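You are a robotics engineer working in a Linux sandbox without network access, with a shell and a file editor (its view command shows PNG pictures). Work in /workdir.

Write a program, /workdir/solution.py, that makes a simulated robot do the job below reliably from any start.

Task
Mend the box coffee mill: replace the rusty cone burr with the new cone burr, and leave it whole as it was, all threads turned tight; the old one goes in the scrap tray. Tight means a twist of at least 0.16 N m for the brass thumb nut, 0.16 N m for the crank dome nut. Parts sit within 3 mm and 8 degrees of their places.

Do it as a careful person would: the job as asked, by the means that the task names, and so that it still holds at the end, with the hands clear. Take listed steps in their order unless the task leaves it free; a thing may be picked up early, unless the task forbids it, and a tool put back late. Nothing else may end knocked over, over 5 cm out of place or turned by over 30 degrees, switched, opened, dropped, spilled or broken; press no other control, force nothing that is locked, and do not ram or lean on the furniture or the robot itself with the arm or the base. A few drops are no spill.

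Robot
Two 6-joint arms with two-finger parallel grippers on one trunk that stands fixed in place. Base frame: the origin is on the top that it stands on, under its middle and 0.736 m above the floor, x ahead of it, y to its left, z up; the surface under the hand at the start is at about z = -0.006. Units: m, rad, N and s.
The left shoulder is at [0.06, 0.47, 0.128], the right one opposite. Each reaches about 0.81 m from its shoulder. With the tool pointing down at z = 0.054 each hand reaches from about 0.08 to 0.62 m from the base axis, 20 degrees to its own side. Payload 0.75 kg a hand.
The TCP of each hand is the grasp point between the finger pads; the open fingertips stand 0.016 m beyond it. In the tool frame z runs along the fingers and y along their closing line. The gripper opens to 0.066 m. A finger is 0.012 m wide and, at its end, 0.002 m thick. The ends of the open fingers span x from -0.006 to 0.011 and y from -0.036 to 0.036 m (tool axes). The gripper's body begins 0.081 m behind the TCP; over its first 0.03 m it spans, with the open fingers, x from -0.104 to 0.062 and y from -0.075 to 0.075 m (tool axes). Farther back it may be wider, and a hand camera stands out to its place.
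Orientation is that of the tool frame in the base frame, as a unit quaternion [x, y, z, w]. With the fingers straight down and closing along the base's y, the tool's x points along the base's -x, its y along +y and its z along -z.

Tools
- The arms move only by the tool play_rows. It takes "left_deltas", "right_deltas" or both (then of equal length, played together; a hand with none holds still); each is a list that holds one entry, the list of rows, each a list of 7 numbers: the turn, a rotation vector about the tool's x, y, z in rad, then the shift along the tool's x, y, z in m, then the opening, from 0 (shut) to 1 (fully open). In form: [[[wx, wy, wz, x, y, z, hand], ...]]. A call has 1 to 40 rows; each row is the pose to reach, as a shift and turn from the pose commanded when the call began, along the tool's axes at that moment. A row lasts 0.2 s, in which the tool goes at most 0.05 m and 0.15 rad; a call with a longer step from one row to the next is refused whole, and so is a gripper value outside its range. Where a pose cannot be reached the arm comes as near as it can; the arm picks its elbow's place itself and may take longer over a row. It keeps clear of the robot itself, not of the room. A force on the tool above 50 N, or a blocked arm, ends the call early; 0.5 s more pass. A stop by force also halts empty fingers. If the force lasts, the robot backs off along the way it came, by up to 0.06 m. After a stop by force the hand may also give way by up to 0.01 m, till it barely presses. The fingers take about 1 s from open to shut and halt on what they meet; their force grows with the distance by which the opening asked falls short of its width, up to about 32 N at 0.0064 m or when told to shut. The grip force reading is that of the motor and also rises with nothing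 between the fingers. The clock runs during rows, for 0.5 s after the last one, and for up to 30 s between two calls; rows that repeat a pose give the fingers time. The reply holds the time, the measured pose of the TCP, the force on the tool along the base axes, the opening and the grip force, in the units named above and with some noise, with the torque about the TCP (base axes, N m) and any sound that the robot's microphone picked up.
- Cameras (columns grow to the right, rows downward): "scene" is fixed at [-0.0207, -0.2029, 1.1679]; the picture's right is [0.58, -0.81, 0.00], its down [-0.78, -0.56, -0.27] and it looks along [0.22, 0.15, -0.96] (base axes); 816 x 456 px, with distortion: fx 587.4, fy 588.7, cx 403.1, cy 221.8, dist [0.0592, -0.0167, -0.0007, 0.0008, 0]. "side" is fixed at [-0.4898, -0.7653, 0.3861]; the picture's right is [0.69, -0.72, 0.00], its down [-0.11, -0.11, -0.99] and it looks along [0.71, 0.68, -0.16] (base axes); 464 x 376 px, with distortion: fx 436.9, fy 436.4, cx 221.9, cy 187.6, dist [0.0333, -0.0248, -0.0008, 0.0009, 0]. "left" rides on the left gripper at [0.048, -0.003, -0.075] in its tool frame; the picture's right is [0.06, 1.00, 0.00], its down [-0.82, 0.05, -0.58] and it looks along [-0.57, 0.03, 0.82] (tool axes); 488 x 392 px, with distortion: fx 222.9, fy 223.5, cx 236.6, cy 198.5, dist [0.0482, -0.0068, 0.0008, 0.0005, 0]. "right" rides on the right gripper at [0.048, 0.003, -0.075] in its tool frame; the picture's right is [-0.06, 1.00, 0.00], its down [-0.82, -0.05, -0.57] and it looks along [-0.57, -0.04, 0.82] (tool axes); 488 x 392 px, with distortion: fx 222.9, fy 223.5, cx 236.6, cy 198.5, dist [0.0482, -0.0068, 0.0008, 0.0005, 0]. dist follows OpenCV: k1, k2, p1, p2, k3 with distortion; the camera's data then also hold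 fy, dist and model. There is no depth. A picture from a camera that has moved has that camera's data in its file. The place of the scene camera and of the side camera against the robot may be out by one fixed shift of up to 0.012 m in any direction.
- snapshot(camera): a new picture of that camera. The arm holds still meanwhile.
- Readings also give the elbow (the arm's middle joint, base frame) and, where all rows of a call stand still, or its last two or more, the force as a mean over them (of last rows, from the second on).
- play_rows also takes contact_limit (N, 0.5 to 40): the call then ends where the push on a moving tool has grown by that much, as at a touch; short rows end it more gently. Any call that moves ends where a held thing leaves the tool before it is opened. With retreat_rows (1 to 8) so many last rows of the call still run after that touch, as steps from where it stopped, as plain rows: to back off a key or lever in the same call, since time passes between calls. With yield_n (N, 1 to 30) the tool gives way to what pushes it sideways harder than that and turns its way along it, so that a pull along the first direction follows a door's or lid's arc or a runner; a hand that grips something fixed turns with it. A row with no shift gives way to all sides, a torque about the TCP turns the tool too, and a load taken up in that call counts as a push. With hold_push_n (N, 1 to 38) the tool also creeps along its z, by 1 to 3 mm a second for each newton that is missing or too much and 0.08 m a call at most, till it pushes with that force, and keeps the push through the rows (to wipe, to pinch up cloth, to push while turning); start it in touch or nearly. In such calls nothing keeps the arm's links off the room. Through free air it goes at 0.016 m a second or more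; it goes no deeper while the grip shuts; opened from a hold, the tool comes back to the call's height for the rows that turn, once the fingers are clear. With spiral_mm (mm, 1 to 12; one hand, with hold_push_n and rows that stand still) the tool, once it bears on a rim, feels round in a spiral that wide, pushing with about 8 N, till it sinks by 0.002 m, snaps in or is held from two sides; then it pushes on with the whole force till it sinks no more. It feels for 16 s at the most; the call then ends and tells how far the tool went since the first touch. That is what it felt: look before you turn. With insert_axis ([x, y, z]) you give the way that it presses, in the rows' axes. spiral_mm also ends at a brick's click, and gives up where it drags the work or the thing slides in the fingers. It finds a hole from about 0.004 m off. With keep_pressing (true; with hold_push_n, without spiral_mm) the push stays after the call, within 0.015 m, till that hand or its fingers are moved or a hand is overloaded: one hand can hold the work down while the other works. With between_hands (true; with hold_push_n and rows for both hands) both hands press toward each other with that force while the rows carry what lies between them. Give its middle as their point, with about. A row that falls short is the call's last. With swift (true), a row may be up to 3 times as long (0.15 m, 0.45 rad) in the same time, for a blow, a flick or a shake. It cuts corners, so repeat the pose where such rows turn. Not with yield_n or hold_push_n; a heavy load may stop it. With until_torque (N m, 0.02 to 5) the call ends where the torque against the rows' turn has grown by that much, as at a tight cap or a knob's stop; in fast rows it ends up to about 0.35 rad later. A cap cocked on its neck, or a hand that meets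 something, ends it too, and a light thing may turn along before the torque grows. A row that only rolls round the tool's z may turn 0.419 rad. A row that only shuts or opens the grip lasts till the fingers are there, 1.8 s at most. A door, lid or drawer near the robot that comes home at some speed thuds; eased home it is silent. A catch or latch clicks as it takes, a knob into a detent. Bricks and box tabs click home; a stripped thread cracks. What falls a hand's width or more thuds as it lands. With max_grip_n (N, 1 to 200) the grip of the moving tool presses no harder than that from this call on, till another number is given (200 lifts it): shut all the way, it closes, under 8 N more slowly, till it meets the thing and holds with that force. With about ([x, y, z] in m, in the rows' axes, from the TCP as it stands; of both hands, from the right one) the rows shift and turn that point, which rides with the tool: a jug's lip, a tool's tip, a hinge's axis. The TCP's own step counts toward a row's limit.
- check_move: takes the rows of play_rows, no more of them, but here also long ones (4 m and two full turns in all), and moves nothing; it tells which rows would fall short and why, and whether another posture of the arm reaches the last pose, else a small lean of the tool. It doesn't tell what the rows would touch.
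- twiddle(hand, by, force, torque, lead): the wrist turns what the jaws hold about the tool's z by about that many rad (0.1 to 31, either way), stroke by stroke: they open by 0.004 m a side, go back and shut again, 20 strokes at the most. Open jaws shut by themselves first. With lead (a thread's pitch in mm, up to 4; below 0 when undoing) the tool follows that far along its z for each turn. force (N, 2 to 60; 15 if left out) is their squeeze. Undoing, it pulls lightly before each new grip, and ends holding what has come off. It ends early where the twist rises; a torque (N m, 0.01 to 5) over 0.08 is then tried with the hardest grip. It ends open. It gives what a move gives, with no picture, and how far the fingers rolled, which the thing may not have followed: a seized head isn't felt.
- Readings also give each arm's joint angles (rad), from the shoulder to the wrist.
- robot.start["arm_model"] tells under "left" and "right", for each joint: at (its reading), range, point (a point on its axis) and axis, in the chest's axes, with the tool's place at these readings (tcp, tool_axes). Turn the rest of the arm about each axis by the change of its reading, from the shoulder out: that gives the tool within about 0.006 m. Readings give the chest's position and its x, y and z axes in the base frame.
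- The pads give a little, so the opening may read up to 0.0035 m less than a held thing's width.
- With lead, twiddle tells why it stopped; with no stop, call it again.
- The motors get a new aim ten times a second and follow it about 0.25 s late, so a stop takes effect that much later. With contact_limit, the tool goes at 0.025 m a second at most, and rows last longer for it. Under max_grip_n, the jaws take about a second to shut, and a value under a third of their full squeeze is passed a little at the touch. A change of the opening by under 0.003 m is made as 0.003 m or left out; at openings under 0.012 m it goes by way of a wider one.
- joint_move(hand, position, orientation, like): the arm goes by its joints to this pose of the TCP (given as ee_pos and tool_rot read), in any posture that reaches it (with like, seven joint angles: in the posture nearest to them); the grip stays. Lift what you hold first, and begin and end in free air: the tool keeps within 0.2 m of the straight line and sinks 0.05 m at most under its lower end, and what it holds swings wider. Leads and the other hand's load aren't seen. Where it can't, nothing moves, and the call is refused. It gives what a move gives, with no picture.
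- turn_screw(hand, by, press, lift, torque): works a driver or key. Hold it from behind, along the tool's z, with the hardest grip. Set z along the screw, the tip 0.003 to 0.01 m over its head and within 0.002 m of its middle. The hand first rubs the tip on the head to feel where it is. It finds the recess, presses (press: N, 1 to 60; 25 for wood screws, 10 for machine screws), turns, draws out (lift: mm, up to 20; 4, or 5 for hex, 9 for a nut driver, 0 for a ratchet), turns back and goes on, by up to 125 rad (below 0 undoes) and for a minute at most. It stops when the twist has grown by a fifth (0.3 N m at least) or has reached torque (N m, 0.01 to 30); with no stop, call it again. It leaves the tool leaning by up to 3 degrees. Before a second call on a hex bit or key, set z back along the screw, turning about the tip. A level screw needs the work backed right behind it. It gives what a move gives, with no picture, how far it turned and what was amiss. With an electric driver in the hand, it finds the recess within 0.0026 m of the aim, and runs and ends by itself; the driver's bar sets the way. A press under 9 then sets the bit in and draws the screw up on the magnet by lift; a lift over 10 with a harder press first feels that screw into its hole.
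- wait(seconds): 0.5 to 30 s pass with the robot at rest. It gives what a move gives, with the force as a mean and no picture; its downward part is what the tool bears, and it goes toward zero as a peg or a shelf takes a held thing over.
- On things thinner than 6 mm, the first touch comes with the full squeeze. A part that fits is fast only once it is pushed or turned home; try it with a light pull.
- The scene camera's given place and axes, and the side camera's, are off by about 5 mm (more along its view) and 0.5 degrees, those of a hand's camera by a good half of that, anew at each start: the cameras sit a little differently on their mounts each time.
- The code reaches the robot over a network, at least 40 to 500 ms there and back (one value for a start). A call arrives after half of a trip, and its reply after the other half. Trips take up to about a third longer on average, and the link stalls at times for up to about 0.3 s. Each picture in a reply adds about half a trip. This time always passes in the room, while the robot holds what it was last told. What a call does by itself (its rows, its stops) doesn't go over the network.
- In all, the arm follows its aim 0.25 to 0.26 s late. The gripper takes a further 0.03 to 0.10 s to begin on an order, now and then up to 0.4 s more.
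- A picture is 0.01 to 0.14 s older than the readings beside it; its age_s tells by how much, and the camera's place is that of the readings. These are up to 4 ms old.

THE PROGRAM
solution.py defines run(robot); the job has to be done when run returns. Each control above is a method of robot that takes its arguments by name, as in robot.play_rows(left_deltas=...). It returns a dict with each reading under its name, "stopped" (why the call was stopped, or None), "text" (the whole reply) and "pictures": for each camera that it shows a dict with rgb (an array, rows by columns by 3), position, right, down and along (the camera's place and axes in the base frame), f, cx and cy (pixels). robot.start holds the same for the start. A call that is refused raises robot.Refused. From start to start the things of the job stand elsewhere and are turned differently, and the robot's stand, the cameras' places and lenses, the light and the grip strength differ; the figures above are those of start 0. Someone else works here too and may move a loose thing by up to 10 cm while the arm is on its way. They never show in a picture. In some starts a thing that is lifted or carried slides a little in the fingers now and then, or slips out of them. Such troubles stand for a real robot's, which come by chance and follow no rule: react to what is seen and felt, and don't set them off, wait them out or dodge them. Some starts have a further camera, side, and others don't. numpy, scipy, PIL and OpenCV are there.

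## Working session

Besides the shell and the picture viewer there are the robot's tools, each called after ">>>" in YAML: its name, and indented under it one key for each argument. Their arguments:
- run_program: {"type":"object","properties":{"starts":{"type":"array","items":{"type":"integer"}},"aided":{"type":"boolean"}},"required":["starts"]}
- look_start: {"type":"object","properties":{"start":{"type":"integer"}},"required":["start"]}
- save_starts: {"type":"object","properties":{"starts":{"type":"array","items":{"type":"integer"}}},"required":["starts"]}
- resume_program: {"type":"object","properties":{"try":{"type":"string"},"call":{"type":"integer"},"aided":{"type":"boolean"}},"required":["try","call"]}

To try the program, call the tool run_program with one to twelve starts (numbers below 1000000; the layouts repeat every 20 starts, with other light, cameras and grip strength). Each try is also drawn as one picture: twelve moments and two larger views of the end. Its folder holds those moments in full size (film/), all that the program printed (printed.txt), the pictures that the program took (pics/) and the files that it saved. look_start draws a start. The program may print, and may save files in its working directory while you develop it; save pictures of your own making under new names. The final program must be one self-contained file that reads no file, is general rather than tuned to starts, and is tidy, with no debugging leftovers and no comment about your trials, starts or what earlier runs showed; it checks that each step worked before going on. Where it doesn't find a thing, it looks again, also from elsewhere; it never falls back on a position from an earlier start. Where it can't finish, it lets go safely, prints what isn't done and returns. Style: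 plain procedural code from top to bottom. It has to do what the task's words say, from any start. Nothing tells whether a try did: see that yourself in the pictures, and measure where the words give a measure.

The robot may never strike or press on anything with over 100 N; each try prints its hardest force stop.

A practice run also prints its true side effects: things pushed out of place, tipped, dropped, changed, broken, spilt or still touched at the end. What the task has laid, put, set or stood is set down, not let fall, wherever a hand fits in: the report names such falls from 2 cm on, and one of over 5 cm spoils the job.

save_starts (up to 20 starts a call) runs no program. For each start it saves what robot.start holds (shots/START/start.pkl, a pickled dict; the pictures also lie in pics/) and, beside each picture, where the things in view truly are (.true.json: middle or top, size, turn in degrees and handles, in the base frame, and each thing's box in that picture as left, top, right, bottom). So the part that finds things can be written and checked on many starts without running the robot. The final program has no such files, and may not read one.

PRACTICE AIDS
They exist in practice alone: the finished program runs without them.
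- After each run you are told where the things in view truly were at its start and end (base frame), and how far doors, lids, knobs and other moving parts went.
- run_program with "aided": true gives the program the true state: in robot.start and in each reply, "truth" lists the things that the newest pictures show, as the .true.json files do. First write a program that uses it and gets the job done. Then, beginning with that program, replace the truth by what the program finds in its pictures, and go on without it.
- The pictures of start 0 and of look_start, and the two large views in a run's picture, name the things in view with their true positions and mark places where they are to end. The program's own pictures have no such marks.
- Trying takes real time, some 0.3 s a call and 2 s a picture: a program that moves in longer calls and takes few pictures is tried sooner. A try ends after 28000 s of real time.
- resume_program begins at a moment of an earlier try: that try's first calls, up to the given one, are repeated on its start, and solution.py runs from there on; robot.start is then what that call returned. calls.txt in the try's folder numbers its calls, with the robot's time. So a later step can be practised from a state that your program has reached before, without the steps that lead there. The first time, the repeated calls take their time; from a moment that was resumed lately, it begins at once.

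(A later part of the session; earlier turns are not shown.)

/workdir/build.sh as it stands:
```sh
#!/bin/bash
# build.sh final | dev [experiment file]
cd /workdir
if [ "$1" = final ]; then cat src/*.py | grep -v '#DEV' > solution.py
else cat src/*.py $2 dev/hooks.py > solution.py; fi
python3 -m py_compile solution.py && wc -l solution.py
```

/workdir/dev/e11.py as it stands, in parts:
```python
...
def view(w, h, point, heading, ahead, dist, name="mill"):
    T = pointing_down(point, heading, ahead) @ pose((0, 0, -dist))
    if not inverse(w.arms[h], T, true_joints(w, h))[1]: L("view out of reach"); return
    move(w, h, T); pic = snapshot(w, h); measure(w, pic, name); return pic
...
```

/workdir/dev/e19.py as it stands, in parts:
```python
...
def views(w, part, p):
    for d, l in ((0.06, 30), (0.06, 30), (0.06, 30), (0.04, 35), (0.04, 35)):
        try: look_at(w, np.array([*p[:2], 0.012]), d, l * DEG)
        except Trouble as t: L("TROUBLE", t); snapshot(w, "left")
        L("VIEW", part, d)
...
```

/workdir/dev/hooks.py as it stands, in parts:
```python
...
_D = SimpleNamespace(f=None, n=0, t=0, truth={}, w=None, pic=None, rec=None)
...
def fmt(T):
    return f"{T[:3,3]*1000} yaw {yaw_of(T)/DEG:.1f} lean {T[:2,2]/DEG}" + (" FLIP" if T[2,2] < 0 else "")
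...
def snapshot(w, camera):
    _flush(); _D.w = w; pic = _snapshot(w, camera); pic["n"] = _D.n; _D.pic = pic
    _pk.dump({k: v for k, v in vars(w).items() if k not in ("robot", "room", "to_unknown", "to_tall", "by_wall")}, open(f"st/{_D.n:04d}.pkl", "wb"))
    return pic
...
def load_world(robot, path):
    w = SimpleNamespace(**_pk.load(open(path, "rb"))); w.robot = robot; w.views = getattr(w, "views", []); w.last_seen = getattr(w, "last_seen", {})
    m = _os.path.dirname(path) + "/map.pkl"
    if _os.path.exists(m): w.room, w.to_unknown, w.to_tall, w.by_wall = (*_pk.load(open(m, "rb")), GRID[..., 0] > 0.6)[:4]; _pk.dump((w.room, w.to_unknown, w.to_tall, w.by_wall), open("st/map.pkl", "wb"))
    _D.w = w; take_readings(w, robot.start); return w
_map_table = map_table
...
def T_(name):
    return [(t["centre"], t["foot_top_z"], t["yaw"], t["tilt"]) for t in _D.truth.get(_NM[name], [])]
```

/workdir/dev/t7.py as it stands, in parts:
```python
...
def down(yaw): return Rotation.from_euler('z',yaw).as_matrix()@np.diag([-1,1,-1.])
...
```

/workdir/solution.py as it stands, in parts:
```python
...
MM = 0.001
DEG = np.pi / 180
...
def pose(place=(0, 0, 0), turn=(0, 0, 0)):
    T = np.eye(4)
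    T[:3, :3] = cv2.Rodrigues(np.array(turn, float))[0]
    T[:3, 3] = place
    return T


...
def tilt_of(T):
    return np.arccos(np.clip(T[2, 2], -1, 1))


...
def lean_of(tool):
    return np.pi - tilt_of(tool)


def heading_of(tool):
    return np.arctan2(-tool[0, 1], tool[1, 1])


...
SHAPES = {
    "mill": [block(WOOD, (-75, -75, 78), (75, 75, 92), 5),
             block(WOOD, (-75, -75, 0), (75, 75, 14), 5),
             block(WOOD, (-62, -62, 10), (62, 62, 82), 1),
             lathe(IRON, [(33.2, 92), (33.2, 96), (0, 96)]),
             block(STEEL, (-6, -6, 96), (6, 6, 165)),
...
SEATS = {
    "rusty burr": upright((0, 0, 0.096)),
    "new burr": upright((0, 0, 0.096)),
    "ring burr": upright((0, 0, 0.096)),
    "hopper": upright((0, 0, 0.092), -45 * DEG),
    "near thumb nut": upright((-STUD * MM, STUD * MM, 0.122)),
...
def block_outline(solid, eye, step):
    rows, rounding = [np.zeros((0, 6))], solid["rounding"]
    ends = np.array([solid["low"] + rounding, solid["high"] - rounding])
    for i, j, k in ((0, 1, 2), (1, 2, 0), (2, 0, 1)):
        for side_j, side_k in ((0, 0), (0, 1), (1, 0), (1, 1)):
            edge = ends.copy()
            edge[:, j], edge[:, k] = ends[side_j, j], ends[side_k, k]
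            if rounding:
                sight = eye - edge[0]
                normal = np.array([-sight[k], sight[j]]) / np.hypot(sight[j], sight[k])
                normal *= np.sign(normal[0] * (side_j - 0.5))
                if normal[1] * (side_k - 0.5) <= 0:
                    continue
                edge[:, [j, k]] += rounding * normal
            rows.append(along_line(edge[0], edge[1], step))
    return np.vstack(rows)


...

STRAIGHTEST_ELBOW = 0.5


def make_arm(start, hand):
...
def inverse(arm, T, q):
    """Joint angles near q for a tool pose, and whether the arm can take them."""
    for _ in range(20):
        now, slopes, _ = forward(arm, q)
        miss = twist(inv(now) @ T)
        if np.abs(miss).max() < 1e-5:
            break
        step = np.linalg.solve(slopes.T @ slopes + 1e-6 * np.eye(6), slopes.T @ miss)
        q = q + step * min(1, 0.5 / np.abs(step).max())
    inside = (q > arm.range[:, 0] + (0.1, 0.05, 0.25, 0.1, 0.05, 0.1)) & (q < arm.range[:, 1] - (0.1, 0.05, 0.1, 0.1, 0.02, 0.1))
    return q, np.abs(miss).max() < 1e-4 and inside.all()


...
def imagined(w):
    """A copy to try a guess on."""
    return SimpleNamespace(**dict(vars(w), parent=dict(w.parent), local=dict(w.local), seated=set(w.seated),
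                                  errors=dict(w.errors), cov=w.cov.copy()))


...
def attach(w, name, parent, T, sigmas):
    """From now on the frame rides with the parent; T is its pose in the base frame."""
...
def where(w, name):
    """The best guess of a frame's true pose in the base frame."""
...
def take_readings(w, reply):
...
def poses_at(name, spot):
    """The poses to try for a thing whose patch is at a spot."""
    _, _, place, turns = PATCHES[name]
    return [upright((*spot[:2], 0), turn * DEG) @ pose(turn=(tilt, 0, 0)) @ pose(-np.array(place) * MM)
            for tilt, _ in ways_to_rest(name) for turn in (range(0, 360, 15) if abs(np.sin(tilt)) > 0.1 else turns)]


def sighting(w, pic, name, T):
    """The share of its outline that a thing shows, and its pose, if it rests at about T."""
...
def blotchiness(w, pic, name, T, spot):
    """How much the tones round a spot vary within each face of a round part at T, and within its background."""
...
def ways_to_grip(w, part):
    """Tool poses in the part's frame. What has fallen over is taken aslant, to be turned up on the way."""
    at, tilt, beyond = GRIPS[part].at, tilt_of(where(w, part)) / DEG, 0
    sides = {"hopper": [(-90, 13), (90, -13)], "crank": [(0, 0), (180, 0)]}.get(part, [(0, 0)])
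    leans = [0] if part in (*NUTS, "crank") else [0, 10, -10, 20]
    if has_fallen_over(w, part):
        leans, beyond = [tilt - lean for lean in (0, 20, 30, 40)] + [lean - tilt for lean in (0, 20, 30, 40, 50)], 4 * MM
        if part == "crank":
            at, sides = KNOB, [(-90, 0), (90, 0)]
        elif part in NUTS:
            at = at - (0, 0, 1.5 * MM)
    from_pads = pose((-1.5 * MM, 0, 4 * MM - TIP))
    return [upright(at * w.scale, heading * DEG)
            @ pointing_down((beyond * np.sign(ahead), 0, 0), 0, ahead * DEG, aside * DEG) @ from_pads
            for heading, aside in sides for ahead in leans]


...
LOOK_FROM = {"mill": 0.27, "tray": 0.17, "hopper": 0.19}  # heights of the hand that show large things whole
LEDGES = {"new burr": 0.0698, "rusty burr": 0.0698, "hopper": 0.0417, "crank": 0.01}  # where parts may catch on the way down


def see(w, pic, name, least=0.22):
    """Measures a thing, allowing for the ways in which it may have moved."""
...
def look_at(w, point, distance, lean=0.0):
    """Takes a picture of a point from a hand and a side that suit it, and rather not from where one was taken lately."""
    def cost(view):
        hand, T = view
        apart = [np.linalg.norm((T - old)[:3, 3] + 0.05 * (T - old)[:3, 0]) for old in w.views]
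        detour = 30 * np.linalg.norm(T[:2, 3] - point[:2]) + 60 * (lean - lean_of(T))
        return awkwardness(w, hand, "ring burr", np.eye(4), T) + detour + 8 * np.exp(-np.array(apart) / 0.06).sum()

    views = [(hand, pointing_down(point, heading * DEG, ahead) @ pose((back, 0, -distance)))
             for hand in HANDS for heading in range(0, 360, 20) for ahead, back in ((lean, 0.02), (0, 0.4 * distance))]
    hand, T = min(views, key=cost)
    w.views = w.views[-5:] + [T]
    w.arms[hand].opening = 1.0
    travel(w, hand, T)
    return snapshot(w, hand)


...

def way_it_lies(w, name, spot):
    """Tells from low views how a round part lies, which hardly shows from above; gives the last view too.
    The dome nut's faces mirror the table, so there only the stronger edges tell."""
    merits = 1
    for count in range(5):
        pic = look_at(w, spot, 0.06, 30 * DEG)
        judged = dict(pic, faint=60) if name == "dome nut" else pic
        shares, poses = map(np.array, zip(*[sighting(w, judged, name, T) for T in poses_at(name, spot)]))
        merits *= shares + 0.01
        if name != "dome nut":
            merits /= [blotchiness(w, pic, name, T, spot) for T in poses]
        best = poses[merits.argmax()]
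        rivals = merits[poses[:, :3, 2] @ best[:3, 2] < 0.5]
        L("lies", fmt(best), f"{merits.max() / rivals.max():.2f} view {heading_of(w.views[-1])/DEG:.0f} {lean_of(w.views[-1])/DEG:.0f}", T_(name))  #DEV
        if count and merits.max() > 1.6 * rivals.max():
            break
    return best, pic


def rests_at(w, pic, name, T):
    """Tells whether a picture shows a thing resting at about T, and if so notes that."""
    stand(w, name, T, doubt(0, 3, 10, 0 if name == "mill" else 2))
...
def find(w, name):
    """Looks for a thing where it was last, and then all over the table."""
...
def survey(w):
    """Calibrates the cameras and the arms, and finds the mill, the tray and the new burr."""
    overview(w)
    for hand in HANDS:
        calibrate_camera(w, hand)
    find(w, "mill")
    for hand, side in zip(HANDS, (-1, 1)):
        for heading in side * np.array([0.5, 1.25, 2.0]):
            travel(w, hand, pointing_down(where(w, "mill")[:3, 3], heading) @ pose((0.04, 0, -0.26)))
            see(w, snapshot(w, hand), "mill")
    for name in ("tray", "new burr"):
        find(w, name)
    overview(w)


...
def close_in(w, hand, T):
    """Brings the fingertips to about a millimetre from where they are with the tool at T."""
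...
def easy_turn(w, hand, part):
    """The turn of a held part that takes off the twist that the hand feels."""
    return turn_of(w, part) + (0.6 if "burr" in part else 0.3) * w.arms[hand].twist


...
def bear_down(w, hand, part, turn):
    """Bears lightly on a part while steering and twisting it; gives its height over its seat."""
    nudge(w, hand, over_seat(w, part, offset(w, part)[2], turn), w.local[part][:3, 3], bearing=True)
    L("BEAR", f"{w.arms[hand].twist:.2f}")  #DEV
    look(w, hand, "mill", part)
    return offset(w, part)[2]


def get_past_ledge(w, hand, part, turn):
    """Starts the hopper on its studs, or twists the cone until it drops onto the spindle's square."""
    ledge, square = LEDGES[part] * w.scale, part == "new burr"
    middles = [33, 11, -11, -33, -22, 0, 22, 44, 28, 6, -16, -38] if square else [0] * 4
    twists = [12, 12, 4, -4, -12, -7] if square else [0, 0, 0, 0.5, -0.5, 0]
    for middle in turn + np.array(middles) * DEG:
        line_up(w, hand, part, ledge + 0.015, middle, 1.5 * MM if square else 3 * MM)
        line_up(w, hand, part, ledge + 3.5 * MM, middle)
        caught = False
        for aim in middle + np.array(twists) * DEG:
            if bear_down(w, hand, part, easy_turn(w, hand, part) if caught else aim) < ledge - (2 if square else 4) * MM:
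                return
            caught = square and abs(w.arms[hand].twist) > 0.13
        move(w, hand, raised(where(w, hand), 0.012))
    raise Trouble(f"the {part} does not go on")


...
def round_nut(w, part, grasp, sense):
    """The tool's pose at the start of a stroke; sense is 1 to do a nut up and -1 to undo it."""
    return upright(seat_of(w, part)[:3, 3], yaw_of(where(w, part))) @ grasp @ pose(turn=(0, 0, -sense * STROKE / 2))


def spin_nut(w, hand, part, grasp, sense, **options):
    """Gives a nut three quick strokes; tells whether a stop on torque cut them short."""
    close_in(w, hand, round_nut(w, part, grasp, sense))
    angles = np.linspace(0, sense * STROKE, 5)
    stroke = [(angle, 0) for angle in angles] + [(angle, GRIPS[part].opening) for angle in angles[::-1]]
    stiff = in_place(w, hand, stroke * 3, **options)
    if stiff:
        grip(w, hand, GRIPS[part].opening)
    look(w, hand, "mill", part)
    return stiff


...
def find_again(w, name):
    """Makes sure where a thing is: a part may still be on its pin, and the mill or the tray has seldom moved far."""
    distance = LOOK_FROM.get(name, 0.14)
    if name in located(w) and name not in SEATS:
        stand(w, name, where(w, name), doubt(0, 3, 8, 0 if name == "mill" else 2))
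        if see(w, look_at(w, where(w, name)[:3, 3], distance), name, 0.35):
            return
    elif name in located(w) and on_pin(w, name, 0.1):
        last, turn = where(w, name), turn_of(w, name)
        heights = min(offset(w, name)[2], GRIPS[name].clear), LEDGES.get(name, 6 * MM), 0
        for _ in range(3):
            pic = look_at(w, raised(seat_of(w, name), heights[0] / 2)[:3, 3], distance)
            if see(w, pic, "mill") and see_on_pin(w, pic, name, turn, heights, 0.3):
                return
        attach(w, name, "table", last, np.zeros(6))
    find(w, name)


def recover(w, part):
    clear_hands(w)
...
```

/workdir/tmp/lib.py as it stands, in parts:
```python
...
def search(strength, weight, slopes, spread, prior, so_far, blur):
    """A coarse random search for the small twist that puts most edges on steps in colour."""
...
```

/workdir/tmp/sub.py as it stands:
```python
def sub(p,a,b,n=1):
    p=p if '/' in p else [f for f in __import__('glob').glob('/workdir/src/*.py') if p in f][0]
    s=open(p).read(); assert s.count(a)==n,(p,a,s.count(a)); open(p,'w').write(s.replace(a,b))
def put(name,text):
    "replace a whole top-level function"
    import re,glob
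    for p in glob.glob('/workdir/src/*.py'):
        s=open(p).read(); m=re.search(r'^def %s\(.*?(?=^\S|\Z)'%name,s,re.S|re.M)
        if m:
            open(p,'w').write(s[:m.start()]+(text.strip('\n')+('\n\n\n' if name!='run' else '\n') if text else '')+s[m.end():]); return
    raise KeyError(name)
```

```bash
cd /workdir; python3 - <<'E'
import re
def show(run,key,n):
    L=open(f'runs/{run}/log.txt').read().splitlines()
    i=[k for k,l in enumerate(L) if key in l][0]
    for l in L[i:i+n]:
        if 'see' in l and 'mill' in l:
            m=re.search(r'\[([^\]]*)\] yaw (\S+)',l[10:]); print('   mill',m[1],m[2])
        elif ' . play_rows' in l:
            m=re.search(r'play_rows \w (\d+) (\[.*?\]) .*p (\[.*?\]) F (\[.*?\])',l); print(m[1],re.sub(' +',' ',m[2]),m[3],m[4], '!' if 'stopped' in l else '')
        elif '>>' in l: print(l)
show('045_start77','>> do_up_nut',75)
E
```

```text
[575 1073s] >> do_up_nut left near thumb nut
2 [0. 0. 0. 0. 0. 0.] [173.3  60.7 146.3] [-1.7, 2.2, -0.6] 
   mill 242.5  30.1  -3.8 18.5
6 [ -0.7 2.1 -46.2 -2.6 -0.6 4.3] [174.7  59.9 142.8] [-3.2, 7.3, -2.6] 
1 [-0.1 -0.4 0.4 -0.7 -0.2 4.4] [175.1  58.5 141.2] [-1.7, 3.4, 2.9] 
1 [ 0.8 0.2 0. 0.8 0.2 -7. ] [175.5  58.6 141.2] [1.0, -0.5, -1.4] 
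30 [0. 0. 0. 0. 0. 0.] [174.7  58.8 141.1] [0.2, -1.7, -0.9] 
   mill 237.3  31.3  -3.8 17.9
1 [ 0.2 -0.1 0.3 5.4 4.6 -1.9] [170.6  59.1 141.3] [2.7, -10.8, 0.6] 
1 [-1. 0.4 0.5 0.4 0.7 2.7] [169.8  60.1 141. ] [2.2, -6.8, -1.0] 
30 [0. 0. 0. 0. 0. 0.] [167.5  61.6 140.7] [1.1, -4.2, -0.6] 
   mill 235.6  31.2  -3.7 18.0
1 [ 0.5 -0.6 -0.9 -2.3 -3.3 2.9] [169.   59.8 140.8] [-0.7, 0.5, 0.0] 
30 [0. 0. 0. 0. 0. 0.] [170.6  59.2 140.3] [1.4, -1.5, -0.2] 
   mill 232.4  31.   -3.7 17.6
1 [-1.1 1.4 1. 4.8 4.3 -1. ] [165.3  60.6 140.5] [0.8, -1.8, -0.7] 
30 [0. 0. 0. 0. 0. 0.] [164.6  62.2 140.4] [-0.4, 3.9, -2.0] 
   mill 231.6  31.3  -3.7 17.5
1 [ 0.9 -0.6 -0.4 -2.3 -2.7 0.1] [167.5  59.5 140.4] [0.8, -3.9, 1.2] 
1 [ 0.5 -0.6 0.8 2.8 3.5 -3.1] [166.   60.8 139.9] [2.4, -10.3, 1.6] 
1 [-0.4 0.1 -0.1 -0.5 -1.2 2.2] [165.7  61.  139.2] [0.5, -2.0, -1.4] 
30 [0. 0. 0. 0. 0. 0.] [164.9  61.2 139.1] [2.3, -4.9, 0.2] 
   mill 230.6  31.2  -3.7 17.5
30 [0. 0. 0. 0. 0. 0.] [164.6  61.6 138.9] [0.4, -1.2, -1.6] 
   mill 228.8  31.6  -3.7 16.9
1 [-0.3 0.6 0.4 1.9 1. 0.2] [164.5  61.6 138.9] [0.5, -1.2, -1.2] 
1 [-0. 0.3 0.3 1.1 0.1 -0. ] [162.6  61.  139.2] [2.2, -5.5, -0.6] 
30 [0. 0. 0. 0. 0. 0.] [162.   61.6 139.3] [0.5, -1.6, -1.4] 
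   mill 227.9  31.3  -3.7 17.1
30 [0. 0. 0. 0. 0. 0.] [161.3  61.4 139.7] [-0.6, 2.3, -3.2] 
   mill 227.4  31.3  -3.7 17.0
1 [-0.1 -0.6 -0.8 -2.4 -0.1 2.7] [163.4  61.8 139.2] [1.3, -2.1, 0.8] 
1 [ 0. 0.7 0.5 2.5 -0. -0.1] [161.9  60.4 139.3] [2.1, -5.6, 2.3] 
30 [0. 0. 0. 0. 0. 0.] [161.6  60.8 138.9] [1.0, -3.8, 0.7] 
   mill 225.2  31.3  -3.7 16.5
1 [ 1.1 -1.4 -0.1 1.6 1.7 -5.3] [160.4  61.4 140.6] [3.3, -10.2, 1.1] 
1 [-0.5 0.1 -0.1 -0.5 -1.2 2.7] [160.8  61.6 140.5] [0.9, -2.6, -1.2] 
30 [0. 0. 0. 0. 0. 0.] [160.4  62.2 140.8] [0.8, 0.3, -2.5] 
   mill 225.3  31.8  -3.7 16.1
30 [0. 0. 0. 0. 0. 0.] [158.3  61.9 140.6] [-0.1, 1.8, 3.4] !
1 [ 1.3 0. 0.1 0.6 -1.6 -8.9] [158.4  61.5 141.6] [0.4, -4.1, -2.2] 
2 [0. 0. 0. 0. 0. 0.] [158.4  61.5 141.7] [1.2, -6.1, -3.0] 
   mill 224.2  31.2  -3.7 16.7
[617 1211s] >> wring_nut left near thumb nut 1
1 [-0.7 -0. -0. -0.3 -0. 4.8] [158.4  61.1 141.7] [-0.6, 1.9, -2.8] 
2 [0. 0. 0. 0. 0. 0.] [157.7  61.6 141.9] [-0.3, 1.2, 0.2] 
1 [-1.5 -0.1 -0.1 -0.8 3.4 9.3] [157.6  61.5 141.8] [2.5, -5.3, 11.7] 
4 [0. 0. 7.4 0. 0. 0. ] [157.7  61.5 141.8] [0.9, -4.1, 8.2] 
4 [0. 0. 7.4 0. 0. 0. ] [157.8  61.5 141.7] [0.4, -2.9, 7.5] 
4 [0. 0. 7.4 0. 0. 0. ] [157.7  61.4 141.7] [-1.0, -1.5, 8.4] 
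4 [0. 0. 7.4 0. 0. 0. ] [157.4  61.5 141.7] [-1.5, -1.0, 7.8] 
4 [0. 0. 7.4 0. 0. 0. ] [156.3  62.  141.5] [-2.6, 1.0, 6.6] 
1 [ 2. -1.3 0.2 -1.3 -4. -15. ] [156.4  62.1 141.7] [-2.3, 3.4, -8.9] 
2 [0. 0. 0. 0. 0. 0.] [157.3  61.3 143.1] [1.1, -4.6, -2.4] 
   mill 224.7  30.3  -3.7 16.5
[628 1223s] >> screw_on far thumb nut
[628 1223s] >> put_aside far thumb nut
24 [ -1.3 -3.9 -20.4 56.4 362.3 -200.2] [238.3 431.9 323.8] [4.7, -1.3, 4.2] 
28 [ -1.3 -0.1 -105.8 135.7 289.4 224.7] [ 131.5 -146.    95.7] [0.7, 0.5, 3.3] 
```

```bash
cd /workdir/tmp; export OMP_NUM_THREADS=1; cat > ed.py <<'E'
from sub import *
put('way_it_lies','''
def way_it_lies(w, name, spot):
    """Tells from low views how a round part lies, which hardly shows from above; gives the last view too.
    From so low all faces of a nut mirror the room, and on the dome nut only the stronger edges tell."""
    all_alike = [dict(solid, stuff=SHAPES[name][0]["stuff"]) for solid in SHAPES[name]]
    merits = 1
    for count in range(5):
        pic, guess = look_at(w, spot, 0.06, 30 * DEG), imagined(w)
        guess.shapes = {**w.shapes, name: all_alike}
        judged = dict(pic, faint=60) if name == "dome nut" else pic
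        shares, poses = map(np.array, zip(*[sighting(guess, judged, name, T) for T in poses_at(name, spot)]))
        merits *= shares + 0.01
        if name != "dome nut":
            merits /= [blotchiness(w, pic, name, T, spot) * (1.15 if tilt_of(T) > 0.1 else 1) for T in poses]
        best = poses[merits.argmax()]
        rivals = merits[poses[:, :3, 2] @ best[:3, 2] < 0.5]
        L("lies", fmt(best), f"{merits.max() / rivals.max():.2f} view {heading_of(w.views[-1])/DEG:.0f} {lean_of(w.views[-1])/DEG:.0f}", T_(name))  #DEV
        if count and merits.max() > 1.6 * rivals.max():
            break
    return best, pic
''')
sub('80_','''    """Gives a nut three quick strokes; tells whether a stop on torque cut them short."""
    close_in(w, hand, round_nut(w, part, grasp, sense))
''','''    """Gives a nut three quick strokes; tells whether a stop on torque cut them short.
    The strokes drag the mill a little, so the fingers keep to the side where it belongs."""
    strayed = ((where(w, "mill") - w.mill_place) @ SEATS[part])[:3, 3] * (1, 1, 0)
    close_in(w, hand, pose(np.clip(-0.12 * strayed, -1.5 * MM, 1.5 * MM)) @ round_nut(w, part, grasp, sense))
''')
sub('80_','''            see(w, snapshot(w, hand), "mill")
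    for name in ("tray"''','''            see(w, snapshot(w, hand), "mill")
    w.mill_place = where(w, "mill")
    for name in ("tray"''')
sub('90_','''        attach(w, name, "table", last, np.zeros(6))
    find(w, name)
''','''        attach(w, name, "table", last, np.zeros(6))
    find(w, name)
    if name == "mill":
        w.mill_place = where(w, "mill")
''')
sub('/workdir/dev/hooks.py','''    _D.w = w; take_readings(w, robot.start); return w''','''    w.mill_place = getattr(w, "mill_place", where(w, "mill"))
    _D.w = w; take_readings(w, robot.start); return w''')
E
python3 ed.py; cd ..; ./build.sh final; awk 'length>120{print FILENAME": "FNR": "length}' solution.py; python3 - <<'E'
import ast,re
s=open('/workdir/solution.py').read()
t=ast.parse(s)
names=[n.name for n in t.body if isinstance(n,(ast.FunctionDef,ast.ClassDef))]
for n in t.body:
    if isinstance(n,ast.Assign):
        for x in ast.walk(n.targets[0]):
            if isinstance(x,ast.Name): names.append(x.id)
for n in names:
    if len(re.findall(r'\b%s\b'%n,s))<2: print('unused',n)
# unused args / locals
for f in ast.walk(t):
    if isinstance(f,ast.FunctionDef):
        loads={x.id for x in ast.walk(f) if isinstance(x,ast.Name) and isinstance(x.ctx,ast.Load)}
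        stores={x.id for x in ast.walk(f) if isinstance(x,ast.Name) and isinstance(x.ctx,ast.Store)}|{a.arg for a in f.args.args}
        u=stores-loads-{'_'}
        if u: print(f.name,u)
import builtins
allstores={x.id for x in ast.walk(t) if isinstance(x,ast.Name) and isinstance(x.ctx,ast.Store)}|{x.arg for x in ast.walk(t) if isinstance(x,ast.arg)}|{x.name for x in ast.walk(t) if isinstance(x,(ast.FunctionDef,ast.ClassDef))}
print({x.id for x in ast.walk(t) if isinstance(x,ast.Name)}-allstores-set(dir(builtins)))
E
```

```text
1866 solution.py
solution.py: 495: 129
solution.py: 1108: 121
solution.py: 1256: 125
solution.py: 1287: 121
solution.py: 1322: 121
solution.py: 1574: 121
block_outline {'i'}
{'SimpleNamespace', 'Rotation', 'cv2', 'np', 'trouble'}
```

```bash
cd /workdir/tmp; cat > ed.py <<'E'
from sub import *
sub('40_','''    inside = (q > arm.range[:, 0] + (0.1, 0.05, 0.25, 0.1, 0.05, 0.1)) & (q < arm.range[:, 1] - (0.1, 0.05, 0.1, 0.1, 0.02, 0.1))
    return q, np.abs(miss).max() < 1e-4 and inside.all()
''','''    low, high = arm.range.T + JOINT_MARGINS
    return q, np.abs(miss).max() < 1e-4 and ((low < q) & (q < high)).all()
''')
sub('40_','''STRAIGHTEST_ELBOW = 0.5
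''','''STRAIGHTEST_ELBOW = 0.5
JOINT_MARGINS = [(0.1, 0.05, 0.25, 0.1, 0.05, 0.1), (-0.1, -0.05, -0.1, -0.1, -0.02, -0.1)]
''')
sub('70_','''        leans, beyond = [tilt - lean for lean in (0, 20, 30, 40)] + [lean - tilt for lean in (0, 20, 30, 40, 50)], 4 * MM
''','''        leans = [tilt - lean for lean in (0, 20, 30, 40)] + [lean - tilt for lean in (0, 20, 30, 40, 50)]
        beyond = 4 * MM
''')
sub('80_','''LEDGES = {"new burr": 0.0698, "rusty burr": 0.0698, "hopper": 0.0417, "crank": 0.01}  # where parts may catch on the way down
''','''
# The heights over their seats at which parts may catch on the way down.
LEDGES = {"new burr": 0.0698, "rusty burr": 0.0698, "hopper": 0.0417, "crank": 0.01}
''')
sub('80_','''"""Takes a picture of a point from a hand and a side that suit it, and rather not from where one was taken lately."""''','''"""Takes a picture of a point with the hand and from the side that suit it, preferring a fresh view."""''')
sub('80_','''    """Starts the hopper''','''    """Starts the hopper''')
sub('30_','''    for i, j, k in ((0, 1, 2), (1, 2, 0), (2, 0, 1)):''','''    for j, k in ((1, 2), (2, 0), (0, 1)):''')
sub('80_','''            if bear_down(w, hand, part, easy_turn(w, hand, part) if caught else aim) < ledge - (2 if square else 4) * MM:
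''','''            height = bear_down(w, hand, part, easy_turn(w, hand, part) if caught else aim)
            if height < ledge - (2 if square else 4) * MM:
''')
E
python3 ed.py; cd ..; ./build.sh final; awk 'length>120{print FILENAME": "FNR": "length}' solution.py; ./build.sh dev; rm -rf tmp/src_046; cp -r src tmp/src_046
```

```text
1871 solution.py
solution.py: 1326: 121
1964 solution.py
```

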